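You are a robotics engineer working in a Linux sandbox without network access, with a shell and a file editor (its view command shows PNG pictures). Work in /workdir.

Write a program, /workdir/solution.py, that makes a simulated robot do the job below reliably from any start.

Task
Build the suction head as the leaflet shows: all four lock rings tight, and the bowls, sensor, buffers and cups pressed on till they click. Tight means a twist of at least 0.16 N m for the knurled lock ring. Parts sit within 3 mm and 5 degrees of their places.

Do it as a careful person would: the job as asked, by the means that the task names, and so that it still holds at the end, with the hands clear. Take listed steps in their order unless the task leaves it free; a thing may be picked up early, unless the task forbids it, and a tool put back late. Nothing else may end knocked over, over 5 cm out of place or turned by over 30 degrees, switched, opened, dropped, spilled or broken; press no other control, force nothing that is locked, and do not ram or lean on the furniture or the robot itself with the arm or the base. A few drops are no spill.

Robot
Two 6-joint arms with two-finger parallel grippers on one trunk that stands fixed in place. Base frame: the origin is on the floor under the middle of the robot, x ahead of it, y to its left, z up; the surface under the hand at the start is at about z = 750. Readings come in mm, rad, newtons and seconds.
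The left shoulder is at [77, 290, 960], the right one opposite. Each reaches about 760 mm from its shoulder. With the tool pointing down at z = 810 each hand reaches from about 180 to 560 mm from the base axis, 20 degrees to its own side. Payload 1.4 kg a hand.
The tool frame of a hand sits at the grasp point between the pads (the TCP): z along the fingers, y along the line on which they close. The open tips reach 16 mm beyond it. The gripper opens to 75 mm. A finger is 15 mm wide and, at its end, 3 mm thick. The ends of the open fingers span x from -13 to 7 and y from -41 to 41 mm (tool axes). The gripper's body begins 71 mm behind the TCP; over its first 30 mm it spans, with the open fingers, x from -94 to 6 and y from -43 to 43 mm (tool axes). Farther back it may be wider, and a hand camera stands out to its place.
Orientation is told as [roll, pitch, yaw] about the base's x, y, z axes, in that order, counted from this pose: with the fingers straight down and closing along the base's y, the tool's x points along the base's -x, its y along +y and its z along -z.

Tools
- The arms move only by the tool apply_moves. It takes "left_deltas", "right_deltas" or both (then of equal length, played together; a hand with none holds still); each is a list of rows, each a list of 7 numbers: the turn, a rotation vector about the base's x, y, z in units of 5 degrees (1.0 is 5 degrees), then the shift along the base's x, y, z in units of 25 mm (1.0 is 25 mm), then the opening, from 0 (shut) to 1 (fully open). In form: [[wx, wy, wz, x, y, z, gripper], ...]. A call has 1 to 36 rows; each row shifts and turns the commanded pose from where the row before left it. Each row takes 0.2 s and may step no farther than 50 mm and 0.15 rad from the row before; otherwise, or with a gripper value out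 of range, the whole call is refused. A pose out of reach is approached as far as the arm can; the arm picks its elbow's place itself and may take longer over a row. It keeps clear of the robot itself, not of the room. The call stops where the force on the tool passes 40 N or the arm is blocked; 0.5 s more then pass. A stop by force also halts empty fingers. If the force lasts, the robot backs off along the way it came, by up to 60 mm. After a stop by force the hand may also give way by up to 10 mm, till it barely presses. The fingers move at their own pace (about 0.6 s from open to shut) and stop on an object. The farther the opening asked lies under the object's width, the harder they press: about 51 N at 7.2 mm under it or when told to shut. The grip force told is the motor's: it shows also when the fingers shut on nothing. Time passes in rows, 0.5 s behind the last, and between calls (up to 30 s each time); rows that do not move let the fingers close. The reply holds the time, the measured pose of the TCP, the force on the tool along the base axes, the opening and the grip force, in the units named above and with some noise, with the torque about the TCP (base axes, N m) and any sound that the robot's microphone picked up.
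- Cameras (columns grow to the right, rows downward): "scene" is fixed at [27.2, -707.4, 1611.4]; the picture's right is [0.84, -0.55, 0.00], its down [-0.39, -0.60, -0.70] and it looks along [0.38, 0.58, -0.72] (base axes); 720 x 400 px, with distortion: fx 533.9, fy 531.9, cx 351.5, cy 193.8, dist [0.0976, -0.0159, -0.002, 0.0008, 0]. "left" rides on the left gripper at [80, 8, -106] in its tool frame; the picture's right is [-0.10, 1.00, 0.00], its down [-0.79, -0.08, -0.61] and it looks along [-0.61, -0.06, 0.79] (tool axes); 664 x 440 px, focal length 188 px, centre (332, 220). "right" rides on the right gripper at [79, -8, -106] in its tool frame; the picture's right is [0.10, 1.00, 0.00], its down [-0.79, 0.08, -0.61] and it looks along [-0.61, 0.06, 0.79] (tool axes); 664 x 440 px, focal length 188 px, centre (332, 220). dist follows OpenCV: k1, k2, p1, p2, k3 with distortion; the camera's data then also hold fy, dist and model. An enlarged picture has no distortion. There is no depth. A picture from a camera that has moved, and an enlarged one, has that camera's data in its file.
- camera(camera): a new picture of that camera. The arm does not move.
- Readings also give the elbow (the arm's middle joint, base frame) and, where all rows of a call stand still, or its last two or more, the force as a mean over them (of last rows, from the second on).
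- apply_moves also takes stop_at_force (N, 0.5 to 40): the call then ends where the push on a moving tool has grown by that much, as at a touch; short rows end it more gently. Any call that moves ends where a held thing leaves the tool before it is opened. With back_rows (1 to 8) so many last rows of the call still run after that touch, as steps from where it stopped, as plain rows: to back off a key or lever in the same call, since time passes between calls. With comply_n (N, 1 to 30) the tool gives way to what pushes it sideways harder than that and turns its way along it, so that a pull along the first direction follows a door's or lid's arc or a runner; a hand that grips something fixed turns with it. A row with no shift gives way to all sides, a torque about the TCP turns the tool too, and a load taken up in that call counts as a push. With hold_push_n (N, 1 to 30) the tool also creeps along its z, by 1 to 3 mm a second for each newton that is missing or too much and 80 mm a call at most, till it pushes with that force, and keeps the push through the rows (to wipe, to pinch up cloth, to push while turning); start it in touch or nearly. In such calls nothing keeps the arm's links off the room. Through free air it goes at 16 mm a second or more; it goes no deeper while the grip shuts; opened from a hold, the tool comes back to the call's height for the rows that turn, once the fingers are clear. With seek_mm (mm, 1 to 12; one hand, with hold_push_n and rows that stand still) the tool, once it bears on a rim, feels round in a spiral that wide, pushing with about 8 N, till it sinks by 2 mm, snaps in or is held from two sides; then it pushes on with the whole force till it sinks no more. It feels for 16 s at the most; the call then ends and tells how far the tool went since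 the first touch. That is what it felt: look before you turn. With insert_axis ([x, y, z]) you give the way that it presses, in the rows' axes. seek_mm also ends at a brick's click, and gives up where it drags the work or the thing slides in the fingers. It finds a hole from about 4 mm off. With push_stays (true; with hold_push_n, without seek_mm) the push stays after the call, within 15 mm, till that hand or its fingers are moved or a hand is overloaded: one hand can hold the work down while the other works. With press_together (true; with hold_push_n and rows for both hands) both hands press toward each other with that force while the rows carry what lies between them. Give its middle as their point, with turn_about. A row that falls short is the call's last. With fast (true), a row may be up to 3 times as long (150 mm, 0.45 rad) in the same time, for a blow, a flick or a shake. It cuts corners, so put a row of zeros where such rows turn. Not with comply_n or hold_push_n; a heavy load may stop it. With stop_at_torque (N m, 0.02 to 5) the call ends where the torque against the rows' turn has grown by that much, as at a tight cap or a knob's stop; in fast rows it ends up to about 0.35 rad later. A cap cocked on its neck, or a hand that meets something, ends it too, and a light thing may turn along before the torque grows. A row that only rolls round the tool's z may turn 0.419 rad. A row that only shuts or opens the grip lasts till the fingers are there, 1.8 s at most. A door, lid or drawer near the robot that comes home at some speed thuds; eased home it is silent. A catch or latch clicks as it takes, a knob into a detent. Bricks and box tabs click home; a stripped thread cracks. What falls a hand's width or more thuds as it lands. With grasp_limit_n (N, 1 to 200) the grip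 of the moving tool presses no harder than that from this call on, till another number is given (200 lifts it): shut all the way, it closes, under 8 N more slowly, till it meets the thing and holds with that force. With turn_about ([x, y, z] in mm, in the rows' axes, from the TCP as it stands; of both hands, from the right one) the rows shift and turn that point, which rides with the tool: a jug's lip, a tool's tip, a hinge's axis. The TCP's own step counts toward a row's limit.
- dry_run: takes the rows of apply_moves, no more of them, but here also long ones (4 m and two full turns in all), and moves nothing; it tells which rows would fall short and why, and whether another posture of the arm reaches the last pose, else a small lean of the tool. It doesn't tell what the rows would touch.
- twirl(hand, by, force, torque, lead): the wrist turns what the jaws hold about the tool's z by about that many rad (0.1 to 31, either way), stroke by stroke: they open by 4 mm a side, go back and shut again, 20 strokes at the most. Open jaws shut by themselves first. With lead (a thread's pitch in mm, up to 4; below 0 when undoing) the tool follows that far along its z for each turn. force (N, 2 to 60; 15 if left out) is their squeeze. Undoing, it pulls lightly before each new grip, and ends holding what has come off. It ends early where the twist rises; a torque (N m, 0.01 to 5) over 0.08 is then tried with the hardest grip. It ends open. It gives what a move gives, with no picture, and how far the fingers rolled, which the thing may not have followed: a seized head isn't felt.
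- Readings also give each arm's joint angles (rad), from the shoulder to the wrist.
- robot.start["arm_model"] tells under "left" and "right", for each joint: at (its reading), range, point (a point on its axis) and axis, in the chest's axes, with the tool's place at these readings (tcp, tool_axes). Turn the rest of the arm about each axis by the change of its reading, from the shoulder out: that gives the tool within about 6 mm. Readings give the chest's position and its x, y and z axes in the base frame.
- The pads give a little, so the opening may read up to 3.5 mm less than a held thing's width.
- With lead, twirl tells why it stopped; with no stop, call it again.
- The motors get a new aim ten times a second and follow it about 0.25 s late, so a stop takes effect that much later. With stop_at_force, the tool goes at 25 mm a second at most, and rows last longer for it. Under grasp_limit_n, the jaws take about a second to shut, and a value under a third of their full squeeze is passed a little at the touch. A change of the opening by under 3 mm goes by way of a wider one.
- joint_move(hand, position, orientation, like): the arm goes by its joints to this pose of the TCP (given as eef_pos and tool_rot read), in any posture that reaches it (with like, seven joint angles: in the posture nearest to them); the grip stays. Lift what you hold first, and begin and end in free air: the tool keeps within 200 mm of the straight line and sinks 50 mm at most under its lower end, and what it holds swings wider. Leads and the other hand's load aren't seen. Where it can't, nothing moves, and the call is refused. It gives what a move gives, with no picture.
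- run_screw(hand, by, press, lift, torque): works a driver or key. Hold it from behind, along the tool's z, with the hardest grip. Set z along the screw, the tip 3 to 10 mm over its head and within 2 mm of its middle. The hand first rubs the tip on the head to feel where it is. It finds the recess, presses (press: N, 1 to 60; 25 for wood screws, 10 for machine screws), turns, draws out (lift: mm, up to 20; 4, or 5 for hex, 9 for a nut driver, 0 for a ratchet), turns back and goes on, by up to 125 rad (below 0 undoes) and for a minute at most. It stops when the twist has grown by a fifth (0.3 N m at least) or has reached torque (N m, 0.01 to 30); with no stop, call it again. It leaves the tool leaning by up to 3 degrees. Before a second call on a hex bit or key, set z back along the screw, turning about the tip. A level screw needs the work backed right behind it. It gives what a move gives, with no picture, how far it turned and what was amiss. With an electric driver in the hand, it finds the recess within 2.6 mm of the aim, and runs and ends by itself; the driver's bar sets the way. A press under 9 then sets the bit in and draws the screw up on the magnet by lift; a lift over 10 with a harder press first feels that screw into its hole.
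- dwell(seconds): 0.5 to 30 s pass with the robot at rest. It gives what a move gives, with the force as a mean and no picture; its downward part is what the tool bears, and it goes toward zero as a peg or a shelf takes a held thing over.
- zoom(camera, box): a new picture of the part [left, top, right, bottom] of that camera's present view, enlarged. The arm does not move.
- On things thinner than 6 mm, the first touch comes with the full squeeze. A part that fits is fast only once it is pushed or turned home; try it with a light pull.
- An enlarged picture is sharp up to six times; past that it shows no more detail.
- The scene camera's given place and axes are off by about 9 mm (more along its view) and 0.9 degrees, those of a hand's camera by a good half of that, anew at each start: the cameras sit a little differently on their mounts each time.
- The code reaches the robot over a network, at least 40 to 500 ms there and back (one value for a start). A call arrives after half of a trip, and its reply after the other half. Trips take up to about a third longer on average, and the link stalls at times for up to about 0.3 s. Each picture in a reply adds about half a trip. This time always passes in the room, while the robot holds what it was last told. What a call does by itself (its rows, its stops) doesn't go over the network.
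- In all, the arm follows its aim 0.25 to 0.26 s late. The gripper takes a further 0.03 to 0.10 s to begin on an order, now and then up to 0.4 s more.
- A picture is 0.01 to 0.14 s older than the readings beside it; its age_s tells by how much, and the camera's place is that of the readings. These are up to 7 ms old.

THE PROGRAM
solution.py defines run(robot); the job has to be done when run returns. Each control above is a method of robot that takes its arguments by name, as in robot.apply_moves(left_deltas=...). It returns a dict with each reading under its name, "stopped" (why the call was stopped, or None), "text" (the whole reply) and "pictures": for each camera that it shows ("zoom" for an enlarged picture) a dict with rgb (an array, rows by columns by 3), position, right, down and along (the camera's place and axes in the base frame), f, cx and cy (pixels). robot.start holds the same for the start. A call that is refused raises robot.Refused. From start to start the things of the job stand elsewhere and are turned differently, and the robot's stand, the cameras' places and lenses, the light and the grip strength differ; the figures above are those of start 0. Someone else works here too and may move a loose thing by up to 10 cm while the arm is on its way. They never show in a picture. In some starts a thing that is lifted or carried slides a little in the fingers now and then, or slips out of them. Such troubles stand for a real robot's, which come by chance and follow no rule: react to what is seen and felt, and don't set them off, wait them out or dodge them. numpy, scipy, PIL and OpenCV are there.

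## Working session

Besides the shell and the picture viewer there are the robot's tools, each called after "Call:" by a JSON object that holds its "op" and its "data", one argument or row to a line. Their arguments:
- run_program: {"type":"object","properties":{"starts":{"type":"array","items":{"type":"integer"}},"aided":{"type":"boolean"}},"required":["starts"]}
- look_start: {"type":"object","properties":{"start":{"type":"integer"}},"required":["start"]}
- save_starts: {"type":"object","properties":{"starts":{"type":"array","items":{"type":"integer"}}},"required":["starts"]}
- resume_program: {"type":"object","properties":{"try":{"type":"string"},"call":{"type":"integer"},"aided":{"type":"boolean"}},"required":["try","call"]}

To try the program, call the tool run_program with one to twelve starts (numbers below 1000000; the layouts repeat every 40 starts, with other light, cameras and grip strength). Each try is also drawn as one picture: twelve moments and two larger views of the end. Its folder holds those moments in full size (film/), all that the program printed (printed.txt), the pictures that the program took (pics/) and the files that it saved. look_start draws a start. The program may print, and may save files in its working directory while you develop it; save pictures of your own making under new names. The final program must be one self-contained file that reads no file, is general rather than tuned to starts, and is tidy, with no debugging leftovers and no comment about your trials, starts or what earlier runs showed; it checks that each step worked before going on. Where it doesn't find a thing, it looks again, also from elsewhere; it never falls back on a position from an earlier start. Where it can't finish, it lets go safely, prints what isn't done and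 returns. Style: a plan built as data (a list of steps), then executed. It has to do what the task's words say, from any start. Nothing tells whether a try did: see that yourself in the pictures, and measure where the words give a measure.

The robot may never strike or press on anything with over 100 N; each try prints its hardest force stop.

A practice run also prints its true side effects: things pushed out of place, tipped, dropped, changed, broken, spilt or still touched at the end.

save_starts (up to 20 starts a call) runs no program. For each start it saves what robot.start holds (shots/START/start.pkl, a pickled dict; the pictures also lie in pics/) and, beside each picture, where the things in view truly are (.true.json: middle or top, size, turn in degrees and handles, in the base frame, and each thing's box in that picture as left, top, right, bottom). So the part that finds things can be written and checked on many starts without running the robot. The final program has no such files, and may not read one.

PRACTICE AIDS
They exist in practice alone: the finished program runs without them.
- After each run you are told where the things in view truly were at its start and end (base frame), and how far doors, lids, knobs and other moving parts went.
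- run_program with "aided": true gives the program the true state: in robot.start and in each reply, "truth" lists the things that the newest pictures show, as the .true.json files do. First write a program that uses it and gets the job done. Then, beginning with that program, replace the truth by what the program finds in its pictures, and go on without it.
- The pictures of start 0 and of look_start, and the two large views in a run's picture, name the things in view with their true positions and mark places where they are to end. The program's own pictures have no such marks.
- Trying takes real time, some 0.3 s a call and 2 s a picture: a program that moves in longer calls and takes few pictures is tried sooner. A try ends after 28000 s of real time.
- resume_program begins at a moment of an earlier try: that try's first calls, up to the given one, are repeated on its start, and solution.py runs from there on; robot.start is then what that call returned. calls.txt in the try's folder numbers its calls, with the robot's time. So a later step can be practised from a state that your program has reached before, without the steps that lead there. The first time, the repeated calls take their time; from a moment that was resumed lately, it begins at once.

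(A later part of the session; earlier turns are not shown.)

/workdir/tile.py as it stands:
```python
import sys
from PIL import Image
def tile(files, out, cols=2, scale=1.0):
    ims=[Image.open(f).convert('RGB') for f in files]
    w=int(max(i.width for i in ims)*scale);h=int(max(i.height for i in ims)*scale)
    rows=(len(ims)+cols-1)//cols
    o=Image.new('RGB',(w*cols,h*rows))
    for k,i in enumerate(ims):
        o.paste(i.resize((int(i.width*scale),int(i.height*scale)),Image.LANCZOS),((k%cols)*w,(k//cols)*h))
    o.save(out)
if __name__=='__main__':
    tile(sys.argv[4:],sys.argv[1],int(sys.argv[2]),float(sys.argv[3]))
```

View /workdir/runs/004_start1/pics/001_zoom.png

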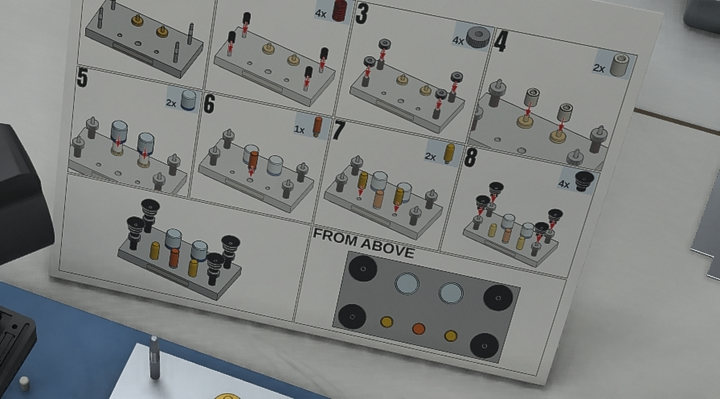

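View /workdir/tmp/a.png

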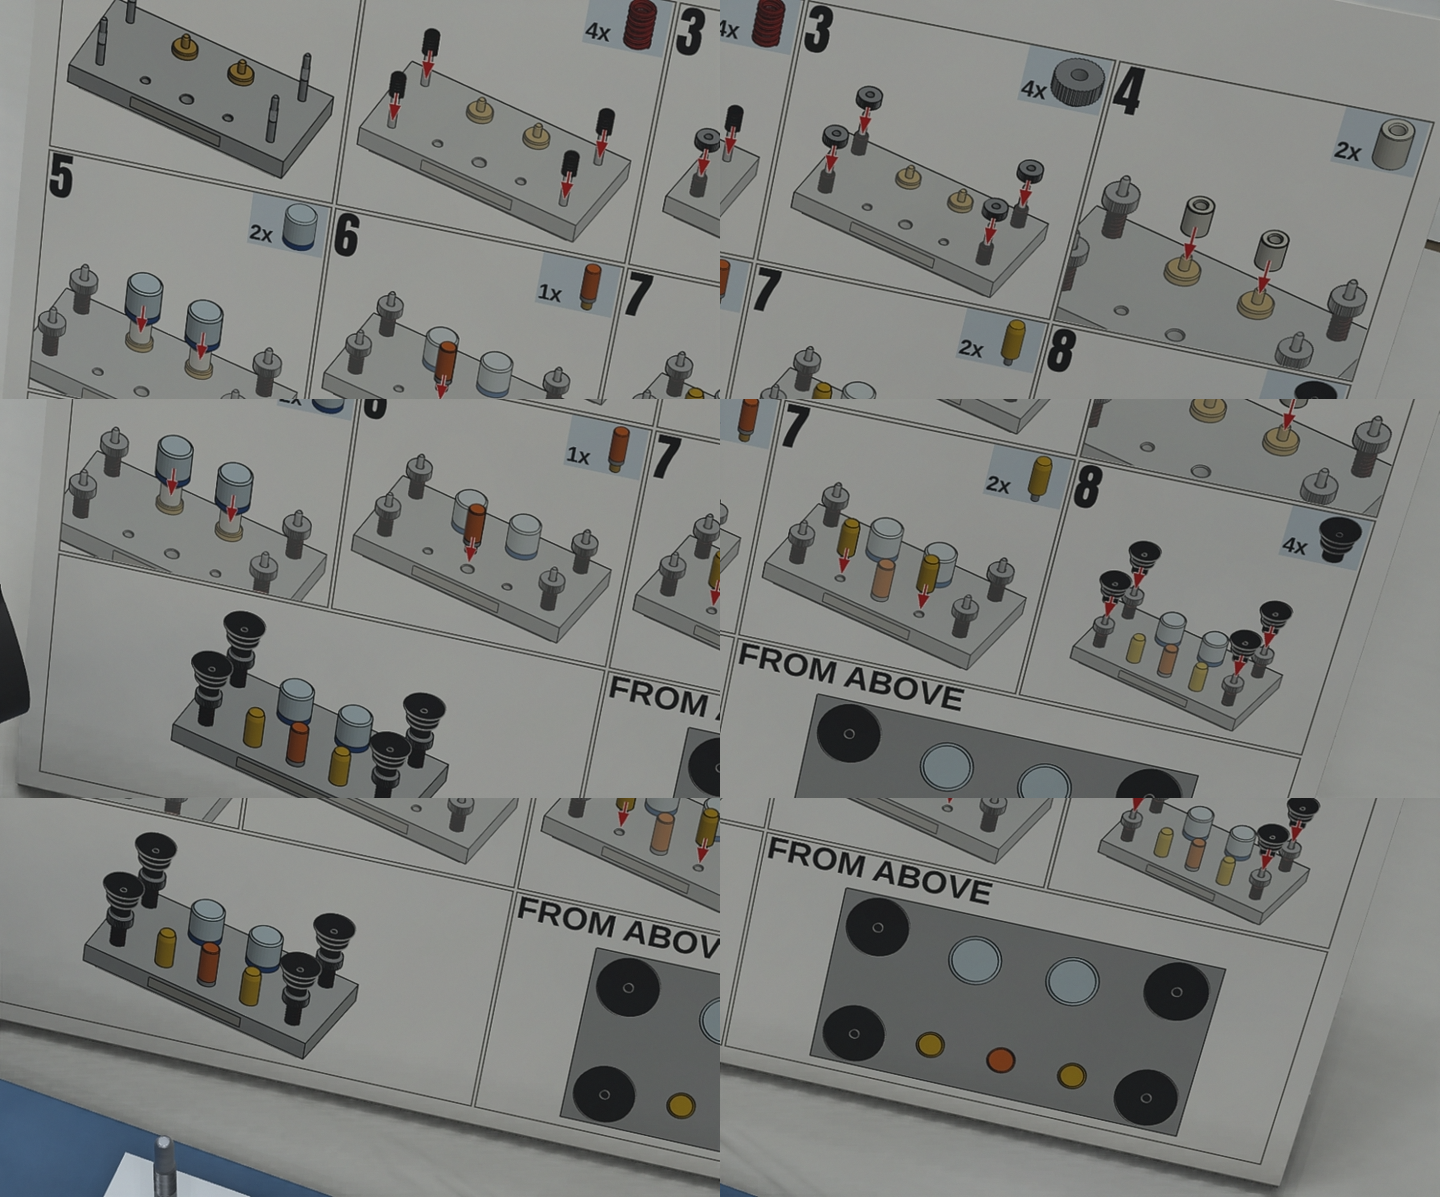

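View /workdir/tmp/b.png

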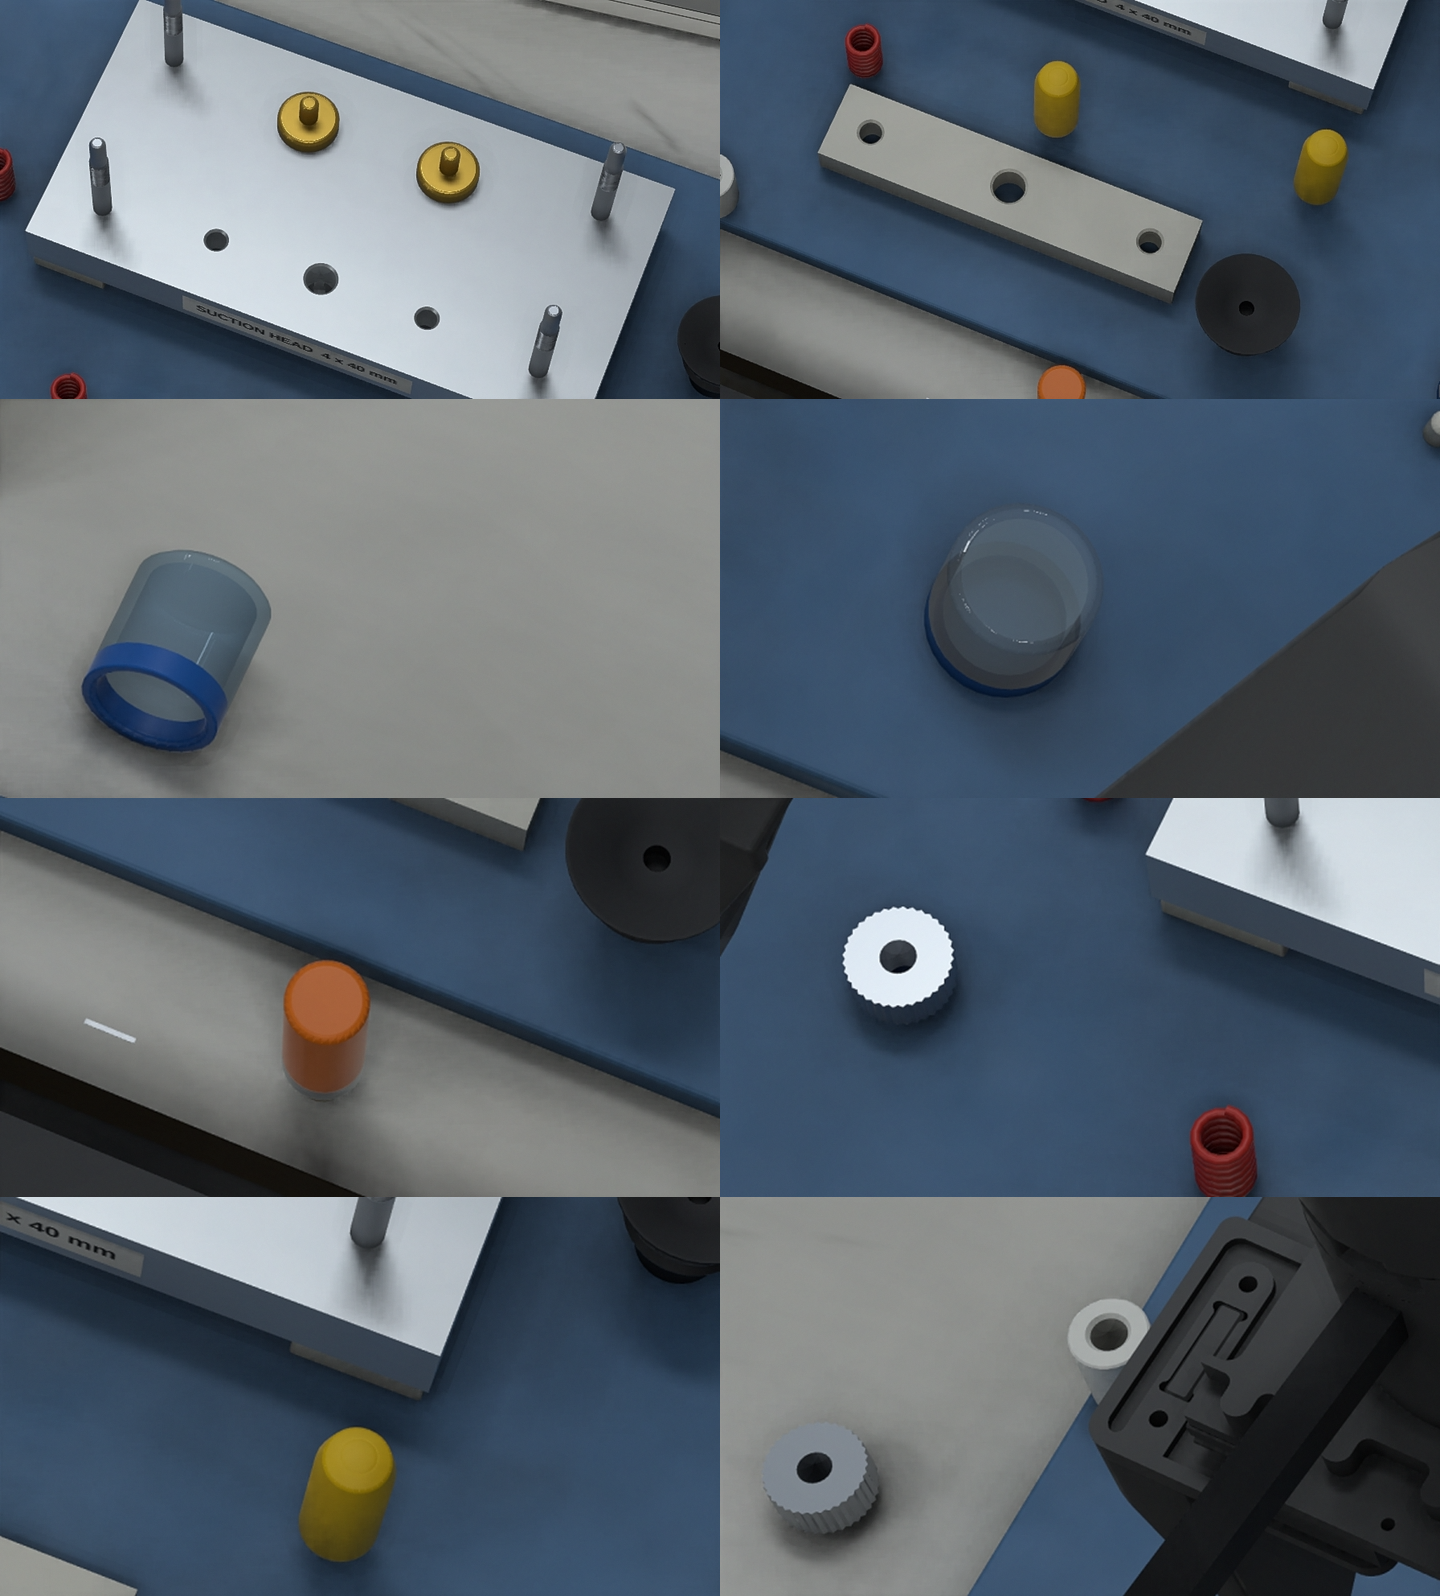

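```bash
cd /workdir; python3 tile.py tmp/a.png 2 1.2 shots/{0,2,3,4,5,6}/pics/000_scene.png; python3 tile.py tmp/b.png 2 1.2 shots/{7,8,9,10,11,12}/pics/000_scene.png;  python3 tile.py tmp/c.png 2 1.2 shots/{13,14,15,16,17,18,19}/pics/000_scene.png
python3 - <<'EOF'
import json,pickle
for s in range(20):
    T={}
    for c in ['scene','left','right']:
        for t in json.load(open(f'shots/{s}/pics/000_{c}.true.json'))['things']:
            T[(t['name'],tuple(t['centre']))]=t
    d=pickle.load(open(f'shots/{s}/start.pkl','rb'))
    print(s,len(T),d['pictures']['scene']['position'],d['pictures']['scene']['f'],d['pictures']['left']['f'],d['left_eef_pos'],d['right_eef_pos'])
    print('   ',' '.join(f"{k[0].split()[-1]}({k[1][0]:.0f},{k[1][1]:.0f},{k[1][2]:.0f}{',T%d'%t['tilt'] if t['tilt'] else ''})" for k,t in T.items()))
EOF
```

```text
0 16 [  27.2 -707.4 1611.4] 533.9 188.3 [311.1, 118.2, 991.8] [301.5, -140.3, 991.0]
    spring(434,209,775) spring(385,-60,775) spring(346,-20,775) spring(440,107,775) filter(333,206,762) filter(450,-136,774) ring(452,271,757) cup(440,-192,780) ring(330,39,757) cup(374,-349,780) ring(507,20,769) cup(462,-304,780) ring(556,12,769) cup(591,-538,780) bowl(539,-399,780) peg(435,24,790)
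1 16 [ -32.6 -231.5 1783.3] 543.3 188.3 [259.4, 82.8, 991.0] [258.4, -468.2, 989.3]
    spring(413,52,775) spring(307,249,775) spring(330,-18,775) spring(256,146,775) filter(254,15,774) filter(396,296,774) ring(344,355,757) cup(446,-256,780) ring(228,240,757) cup(282,-200,780) ring(439,130,769) cup(254,-428,780) ring(346,72,769) cup(496,-420,780) bowl(292,-295,780) peg(346,-207,790)
2 16 [   55.9 -1115.7  1536.1] 543.3 188.3 [314.2, 117.6, 990.4] [282.9, -176.1, 990.4]
    spring(309,37,775) spring(423,-2,775) spring(232,89,763) spring(320,129,775) filter(366,89,774) filter(256,-103,774) ring(235,219,760,T26) cup(370,-345,780) ring(359,176,769) cup(226,-371,765,T75) ring(423,80,769) cup(433,-316,780) ring(355,-69,769) cup(500,-418,780) bowl(302,-278,780) peg(293,183,790)
3 16 [ 130.8 1087.8 1136.4] 543.3 188.3 [266.2, 66.5, 991.9] [334.0, -270.7, 991.1]
    spring(412,85,775) spring(231,55,763) spring(314,59,775) spring(360,-145,775) filter(299,123,774) filter(425,267,762) ring(452,189,769) cup(227,-430,765,T75) ring(453,-27,769) cup(337,-335,780) ring(295,-38,769) cup(402,-404,780) ring(340,-24,769) cup(479,-564,780) bowl(507,-414,780) peg(359,-77,790)
4 16 [  92.5 -940.8 1841.8] 543.3 188.3 [303.8, 133.4, 991.3] [262.3, -76.6, 990.3]
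    spring(467,135,775) spring(405,-68,775) spring(415,42,775) spring(372,300,775) filter(373,20,774) filter(310,-110,774) ring(285,44,761,T50) cup(349,-344,780) ring(438,351,757) cup(345,-243,780) ring(415,124,769) cup(476,-285,780) ring(348,185,769) cup(529,-483,780) bowl(574,-282,780) peg(278,-217,778)
5 16 [  89.6  -16.6 1894.4] 543.2 188.3 [328.7, 299.9, 991.4] [271.9, -16.5, 991.8]
    spring(234,337,775) spring(352,431,763) spring(313,288,775) spring(299,102,775) filter(289,-56,774) filter(263,238,774) ring(265,153,769) cup(200,-69,780) ring(202,266,769) cup(202,-250,780) ring(355,188,769) cup(466,-336,780) ring(279,361,769) cup(471,-410,768) bowl(270,-214,780) peg(385,240,790)
6 16 [  19.4  -15.1 1473.3] 276.2 188.3 [257.4, 87.4, 991.0] [306.1, -297.5, 991.0]
    spring(223,-42,775) spring(367,164,775) spring(367,77,775) spring(319,292,763) filter(319,61,774) filter(198,40,774) ring(219,211,769) cup(395,-437,780) ring(345,240,769) cup(200,-393,780) ring(275,274,757) cup(343,-520,780) ring(404,180,769) cup(474,-395,780) bowl(476,-337,780) peg(188,-216,778)
7 16 [ 508.1  465.  1650.1] 543.3 188.3 [316.2, 347.1, 989.1] [305.7, -302.9, 989.9]
    spring(493,-269,775) spring(598,-55,775) spring(663,-16,763) spring(425,-40,763) filter(290,-168,762) filter(366,-125,774) ring(510,-145,769) cup(209,-381,780) ring(528,-11,769) ring(355,-171,769) cup(286,-608,780) ring(434,-91,769) cup(165,-738,768) bowl(238,-509,780) peg(623,-127,790) bowl(304,-530,780)
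8 16 [ 127.1 -179.  1803.4] 531.4 188.3 [302.3, 141.5, 1015.7] [253.1, -105.6, 1018.9]
    spring(352,-112,775) spring(261,67,775) spring(253,276,775) spring(275,233,775) filter(355,358,762) filter(251,-40,774) ring(305,61,769) cup(423,-260,780) ring(361,83,769) cup(453,-395,780) ring(445,316,761,T50) cup(250,-417,780) ring(315,171,769) cup(534,-384,780) bowl(484,-274,780) peg(251,157,790)
9 16 [ 117.5 -919.3 1395.7] 496.1 188.3 [269.5, 37.7, 991.8] [293.6, -157.0, 990.7]
    spring(208,-141,775) spring(357,315,763) spring(299,-18,775) spring(183,127,763) filter(214,180,774) filter(291,-99,774) ring(366,23,769) cup(295,-439,780) ring(182,-90,760,T22) cup(301,-175,780) ring(233,92,769) cup(208,-340,780) ring(410,268,757) cup(446,-494,780) bowl(269,-285,780) peg(238,-24,790)
10 16 [ 167.8  883.  1179.6] 543.3 188.3 [324.9, 221.2, 989.7] [260.1, -85.6, 989.9]
    spring(440,195,775) spring(442,394,763) spring(302,371,757,T90) spring(430,103,775) filter(368,375,762) filter(407,316,774) ring(352,-127,769) cup(311,-342,780) ring(342,91,769) cup(402,-347,780) ring(234,281,760,T24) cup(247,-266,780) ring(235,177,761,T51) cup(476,-419,780) bowl(301,-173,780) peg(451,279,790)
11 16 [ 111.3  689.3 1936. ] 543.3 188.3 [326.0, 224.7, 990.4] [294.5, -408.1, 988.7]
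    spring(518,282,775) spring(371,259,775) spring(452,185,775) spring(452,344,775) filter(327,316,759,T90) filter(410,336,774) ring(369,107,769) cup(335,43,768) ring(490,189,769) cup(437,-55,780) ring(404,393,757) cup(327,-114,765,T75) ring(422,266,769) cup(610,-326,780) bowl(592,-204,780) peg(404,-253,790)
12 16 [  94.4  921.8 1096.2] 543.3 188.3 [296.0, 261.8, 989.5] [271.7, -13.1, 991.8]
    spring(284,233,775) spring(323,118,775) spring(311,310,775) spring(359,317,775) filter(445,239,774) filter(352,393,762) ring(261,87,769) cup(307,-156,780) ring(437,415,757) cup(267,-310,780) ring(234,270,763,T90) cup(547,-299,768) ring(448,118,769) cup(532,-429,780) bowl(364,-279,780) peg(246,33,790)
13 16 [  96.7 -929.1 1245.9] 520.9 188.3 [301.3, 144.1, 990.5] [306.9, -129.4, 990.8]
    spring(280,2,763) spring(496,318,763) spring(339,201,775) spring(299,279,775) filter(322,157,774) filter(271,109,759,T90) ring(493,252,769) cup(363,-401,780) ring(311,48,769) cup(384,-294,780) ring(400,359,757) cup(301,-361,780) ring(445,170,769) cup(504,-494,780) bowl(546,-325,780) peg(440,-242,790)
14 16 [ 181.6 -208.7 1814.4] 520.8 188.3 [340.1, 308.4, 990.3] [268.3, -55.6, 990.9]
    spring(444,374,757,T90) spring(502,383,763) spring(560,212,775) spring(336,103,763) filter(359,255,774) filter(352,324,774) ring(436,-33,769) cup(326,-146,765,T75) ring(368,205,769) cup(417,-282,780) ring(417,263,769) cup(529,-390,780) ring(523,312,769) cup(631,-366,780) bowl(433,-173,780) peg(482,318,790)
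15 16 [-101.4 -446.4 1726.5] 519.2 188.3 [299.4, 146.9, 991.1] [305.6, -126.7, 990.8]
    spring(309,116,775) spring(305,-91,775) spring(376,325,763) spring(345,348,763) filter(257,296,774) filter(211,-96,774) ring(210,277,769) cup(279,-382,780) ring(408,194,769) cup(396,-275,780) ring(277,163,769) cup(214,-415,780) ring(302,5,769) cup(509,-459,768) bowl(293,-205,780) peg(187,101,778)
16 16 [  91.2 -872.6 1240.8] 515.8 188.3 [282.9, 175.9, 1012.7] [266.2, -58.2, 991.3]
    spring(250,99,775) spring(231,191,763) spring(309,389,763) spring(397,374,763) filter(261,-57,774) filter(265,167,774) ring(450,405,757) cup(270,19,780) ring(322,183,769) cup(225,-238,765,T75) ring(317,242,769) cup(291,-137,780) ring(300,331,769) cup(455,-432,780) bowl(431,-231,780) peg(259,278,790)
17 16 [ 152.3 -217.5 1826.4] 527.1 188.3 [287.3, 168.9, 990.5] [288.8, -423.4, 989.1]
    spring(397,60,775) spring(449,147,775) spring(280,86,757,T90) spring(308,134,775) filter(346,132,774) filter(332,187,774) ring(399,263,769) cup(305,-119,780) ring(281,-26,763,T90) cup(356,-191,780) ring(493,157,769) cup(564,-171,780) ring(373,442,757) cup(548,-297,780) bowl(447,-277,780) peg(404,-88,790)
18 16 [  51.2  753.6 1285.6] 543.3 188.3 [307.2, 128.9, 990.6] [288.6, -168.2, 990.6]
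    spring(220,217,757,T90) spring(322,-169,775) spring(274,21,775) spring(383,272,757,T90) filter(234,-202,762) filter(343,-53,774) ring(292,277,757) cup(224,-255,765,T75) ring(336,118,769) cup(310,-432,780) ring(421,299,757) cup(545,-371,768) ring(343,268,757) cup(530,-503,780) bowl(295,-316,780) peg(355,-239,790)
19 16 [ 104.9   70.3 1844.2] 411.1 188.3 [325.8, 405.5, 989.9] [314.0, -357.9, 988.3]
    spring(364,325,775) spring(347,214,775) spring(281,187,775) spring(383,394,763) filter(225,326,774) filter(267,132,774) ring(181,160,763,T90) cup(330,-283,780) ring(297,39,769) cup(221,-211,780) ring(255,71,769) cup(254,-442,780) ring(281,385,757) cup(505,-306,765,T75) bowl(242,-316,780) peg(256,-259,790)
```

View /workdir/tmp/a.png

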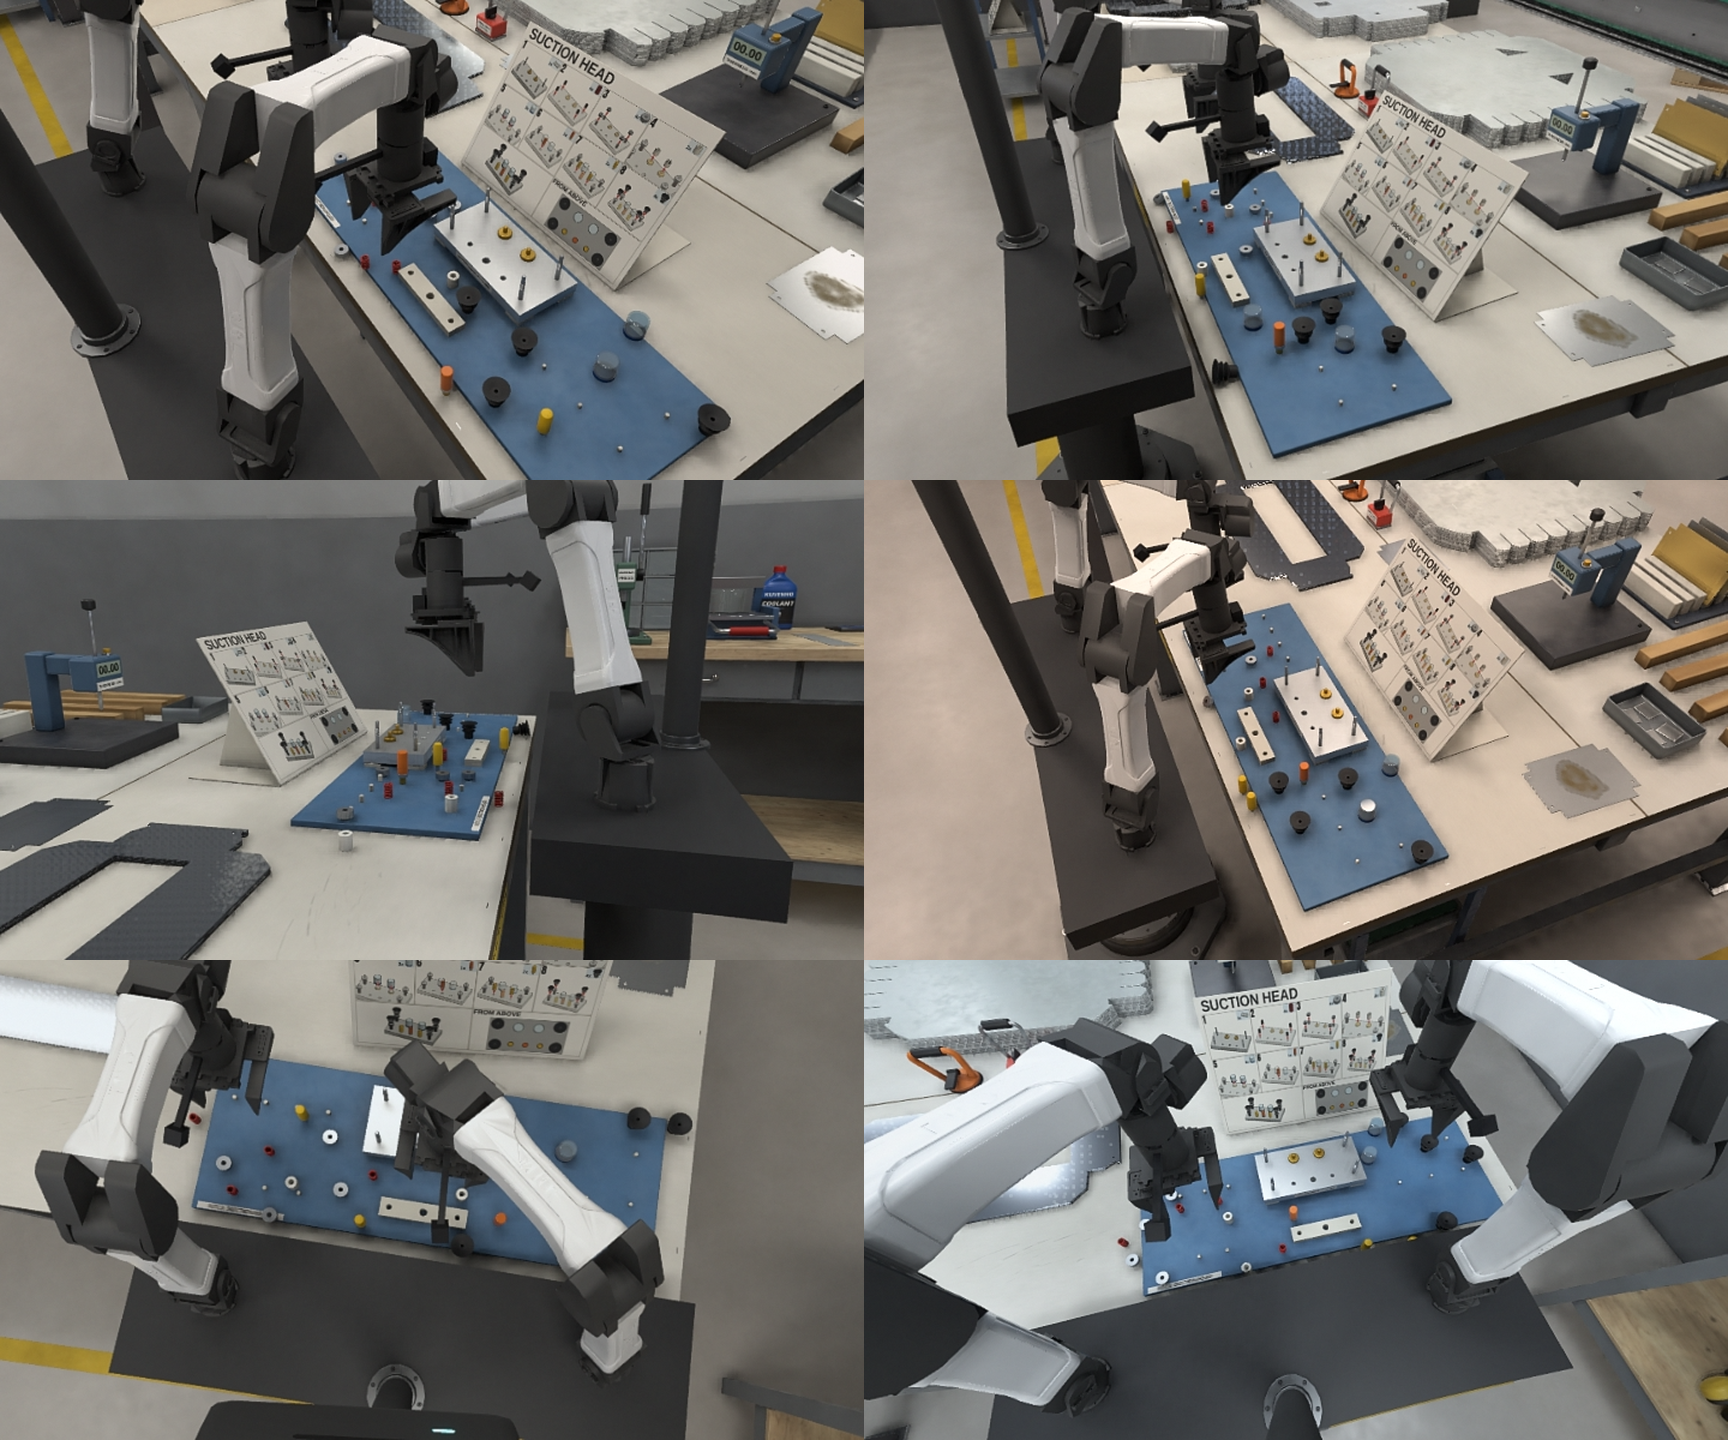

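View /workdir/tmp/b.png

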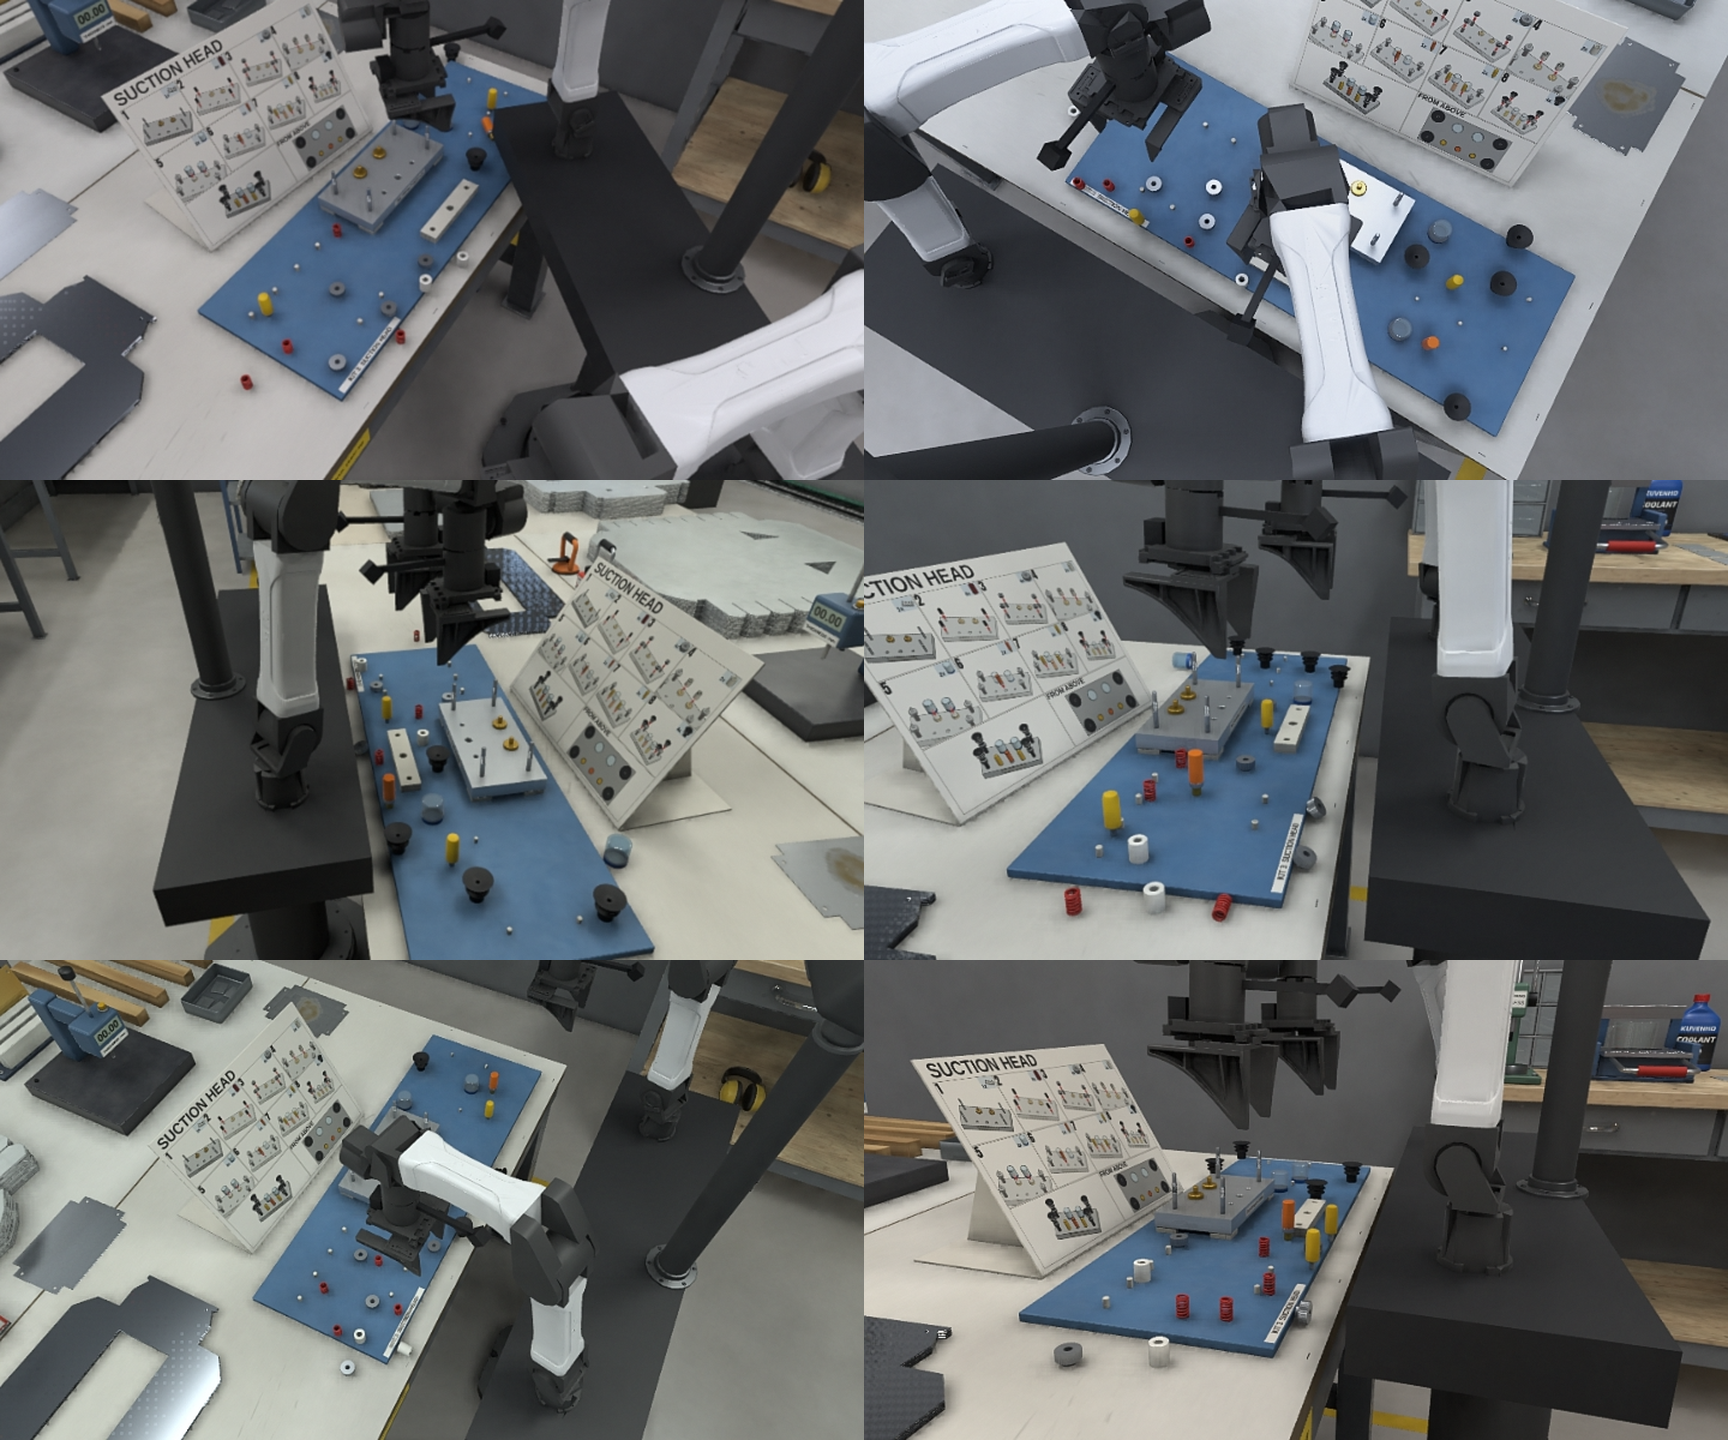

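View /workdir/tmp/c.png

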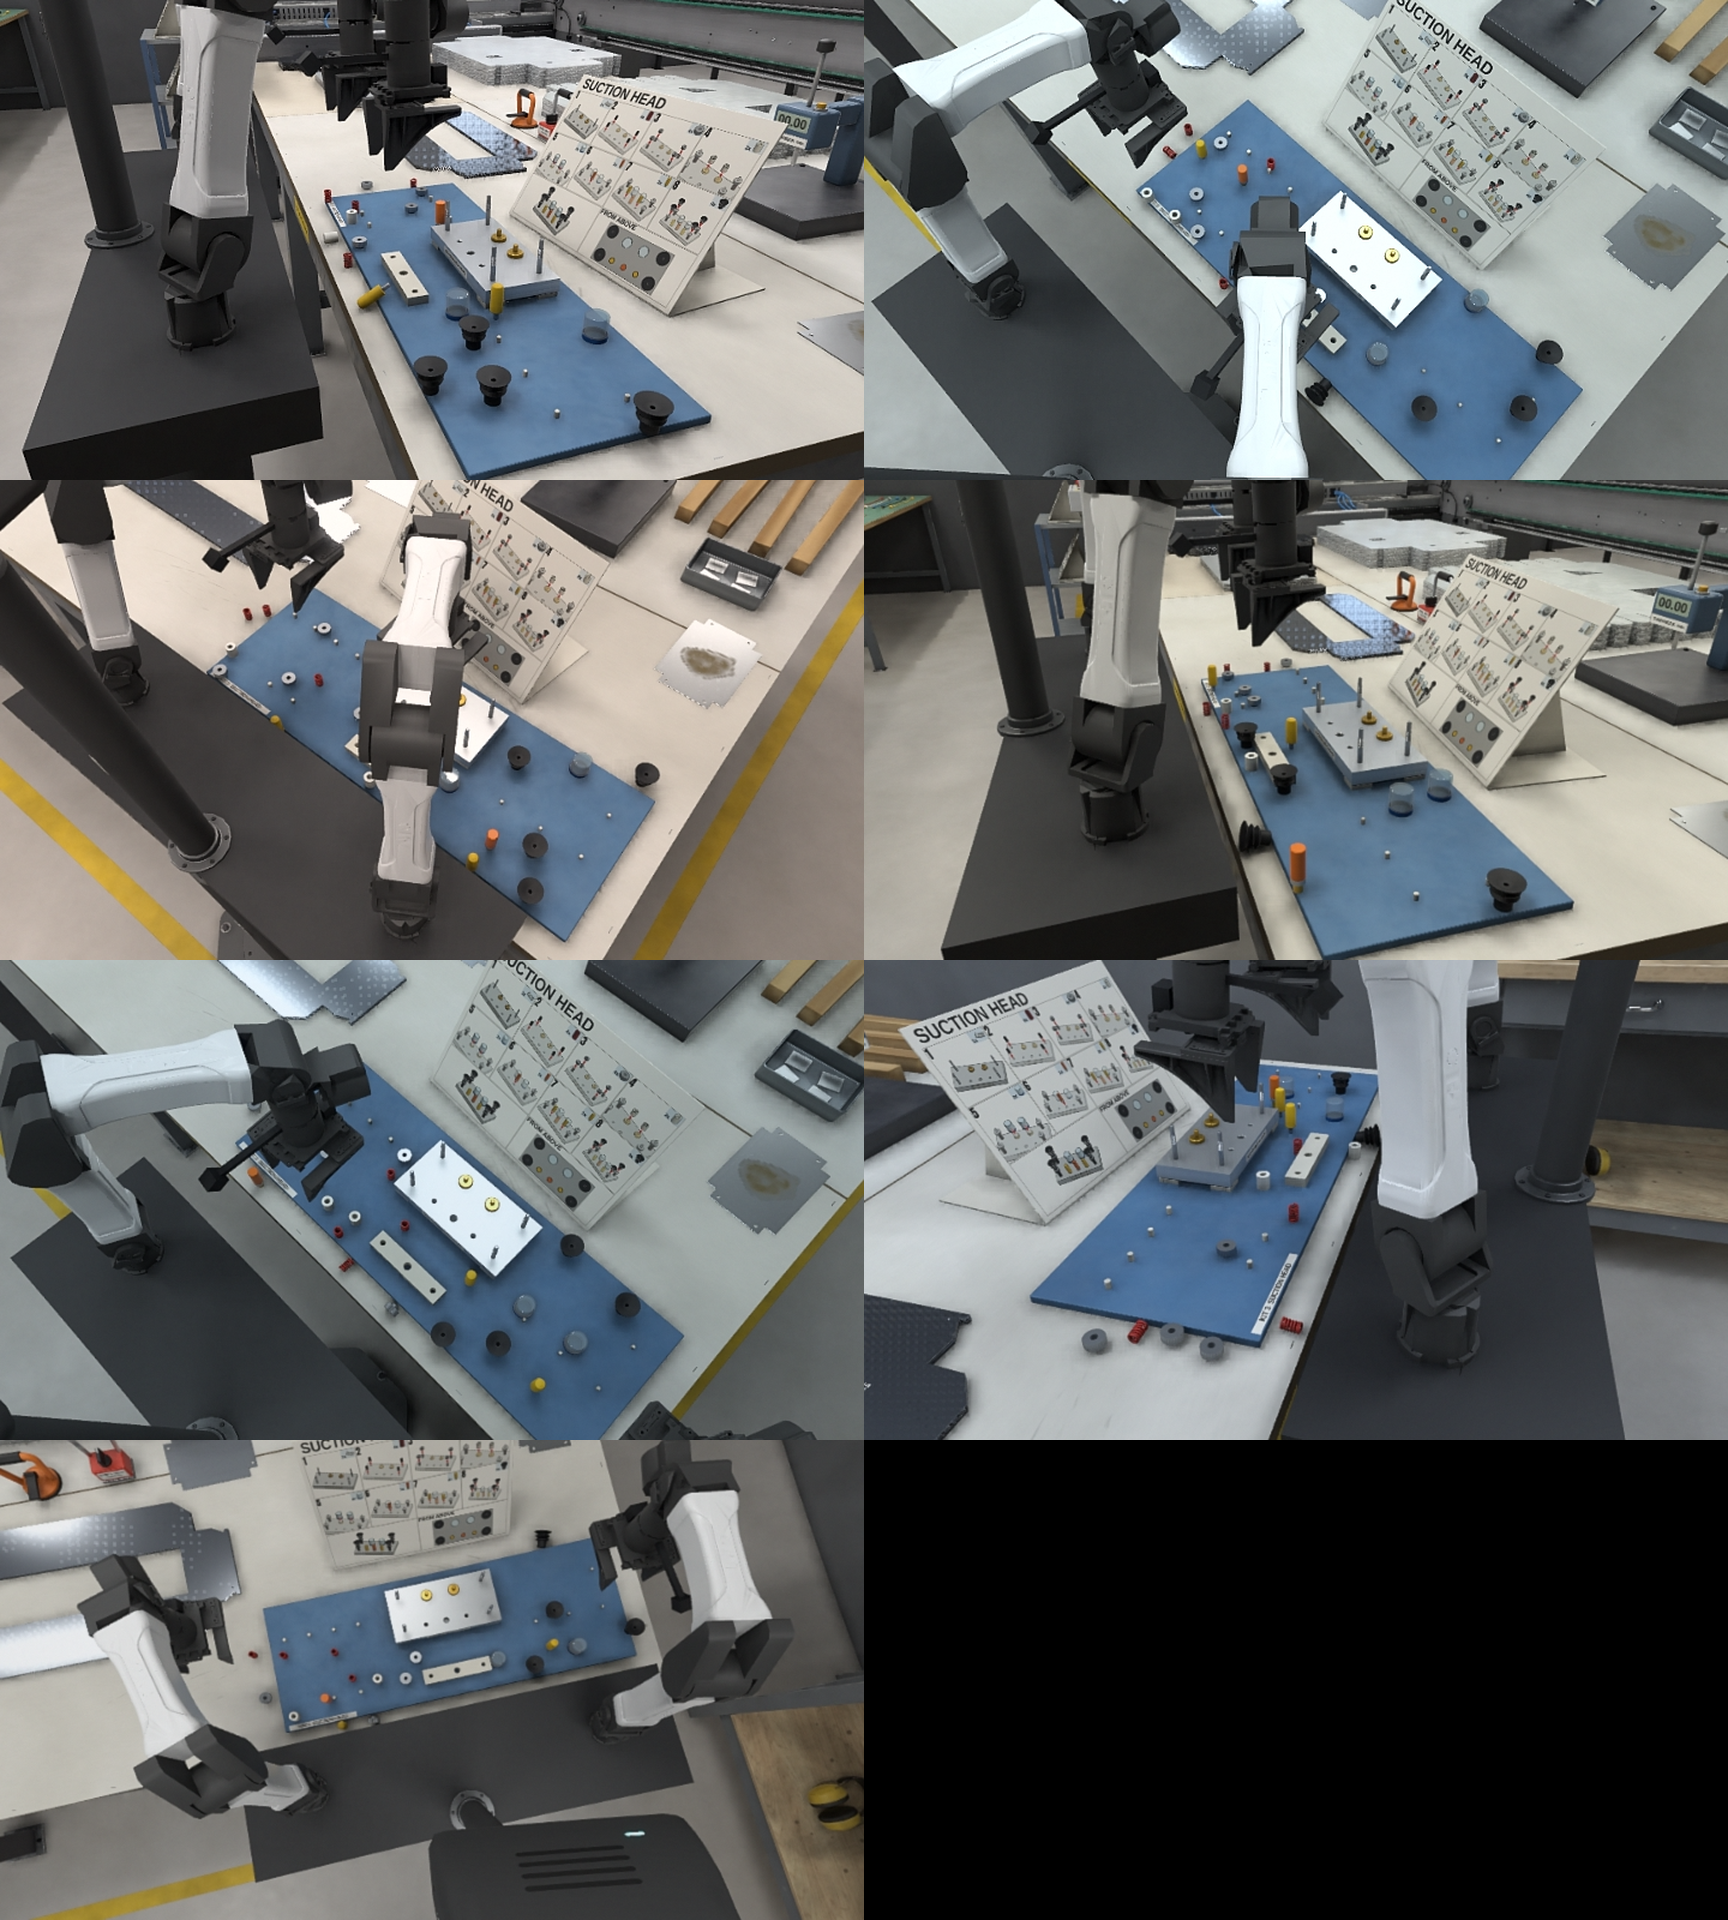

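```bash
cd /workdir; python3 -c "import torch" ; python3 -c "import sklearn"; python3 -c "import numba"; which gcc g++ cc clang; pip list 2>/dev/null | head -30; lscpu | grep -E "Model name|Flags" | cut -c1-1500; df -h /workdir
cat > solution.py <<'EOF'
import numpy as np, time, os, pickle
def run(robot):
    print(os.getcwd())
    t=time.time()
    r = robot.apply_moves(left_deltas=[[0,0,0,0.6,-0.8,-0.4,1]]*6)
    print(time.time()-t, r['text'], list(r['pictures']), r.keys()); t=time.time()
    r = robot.dwell(seconds=0.5)
    print(time.time()-t, r['text'], list(r['pictures'])); t=time.time()
    r = robot.camera(camera='left')
    print(time.time()-t, r['text'], list(r['pictures'])); t=time.time()
    r = robot.zoom(camera='left', box=[232,130,432,262])
    print(time.time()-t, r['text'], {k:v for k,v in r['pictures']['zoom'].items() if k!='rgb'}, r['pictures']['zoom']['rgb'].shape); t=time.time()
    r = robot.apply_moves(left_deltas=[[0,0,0,0,0,-0.5,0.3]]*4)
    print(time.time()-t, r['text'], list(r['pictures'])); t=time.time()
    r = robot.zoom(camera='left', box=[232,130,432,262])
    r = robot.zoom(camera='left', box=[166,100,498,320])
    r = robot.apply_moves(left_deltas=[[0,0,0,0,0,0,0.0]]*1)
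    print(time.time()-t, r['text'], list(r['pictures'])); t=time.time()
    r = robot.zoom(camera='left', box=[232,130,432,262])
    r = robot.zoom(camera='left', box=[166,100,498,320])
    r = robot.dry_run(left_deltas=[[0,0,0,0,0,-3,0.3],[0,-9,0,0,0,0,0.3],[0,18,0,0,0,0,0.3]])
    print(time.time()-t, r); t=time.time()
    r = robot.joint_move(hand='left', position=[330,100,950], orientation=[0,0,0.5])
    print(time.time()-t, r['text'], list(r['pictures'])); t=time.time()
    r = robot.apply_moves(left_deltas=[[0,0,0,0,0,0,1.0]]*1, right_deltas=[[0,0,0,0,0,0,1.0]]*1)
    print(time.time()-t, r['text'], list(r['pictures'])); t=time.time()
EOF
```

```text
Filesystem      Size  Used Avail Use% Mounted on
/dev/vda        252G  1.5G   80G   2% /Traceback (most recent call last):
  File "<string>", line 1, in <module>
    import torch
ModuleNotFoundError: No module named 'torch'
Traceback (most recent call last):
  File "<string>", line 1, in <module>
    import sklearn
ModuleNotFoundError: No module named 'sklearn'
Traceback (most recent call last):
  File "<string>", line 1, in <module>
    import numba
ModuleNotFoundError: No module named 'numba'
which: no gcc in (/usr/local/sbin:/usr/local/bin:/usr/sbin:/usr/bin:/sbin:/bin)
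which: no g++ in (/usr/local/sbin:/usr/local/bin:/usr/sbin:/usr/bin:/sbin:/bin)
which: no cc in (/usr/local/sbin:/usr/local/bin:/usr/sbin:/usr/bin:/sbin:/bin)
which: no clang in (/usr/local/sbin:/usr/local/bin:/usr/sbin:/usr/bin:/sbin:/bin)
bash: lscpu: command not found
```

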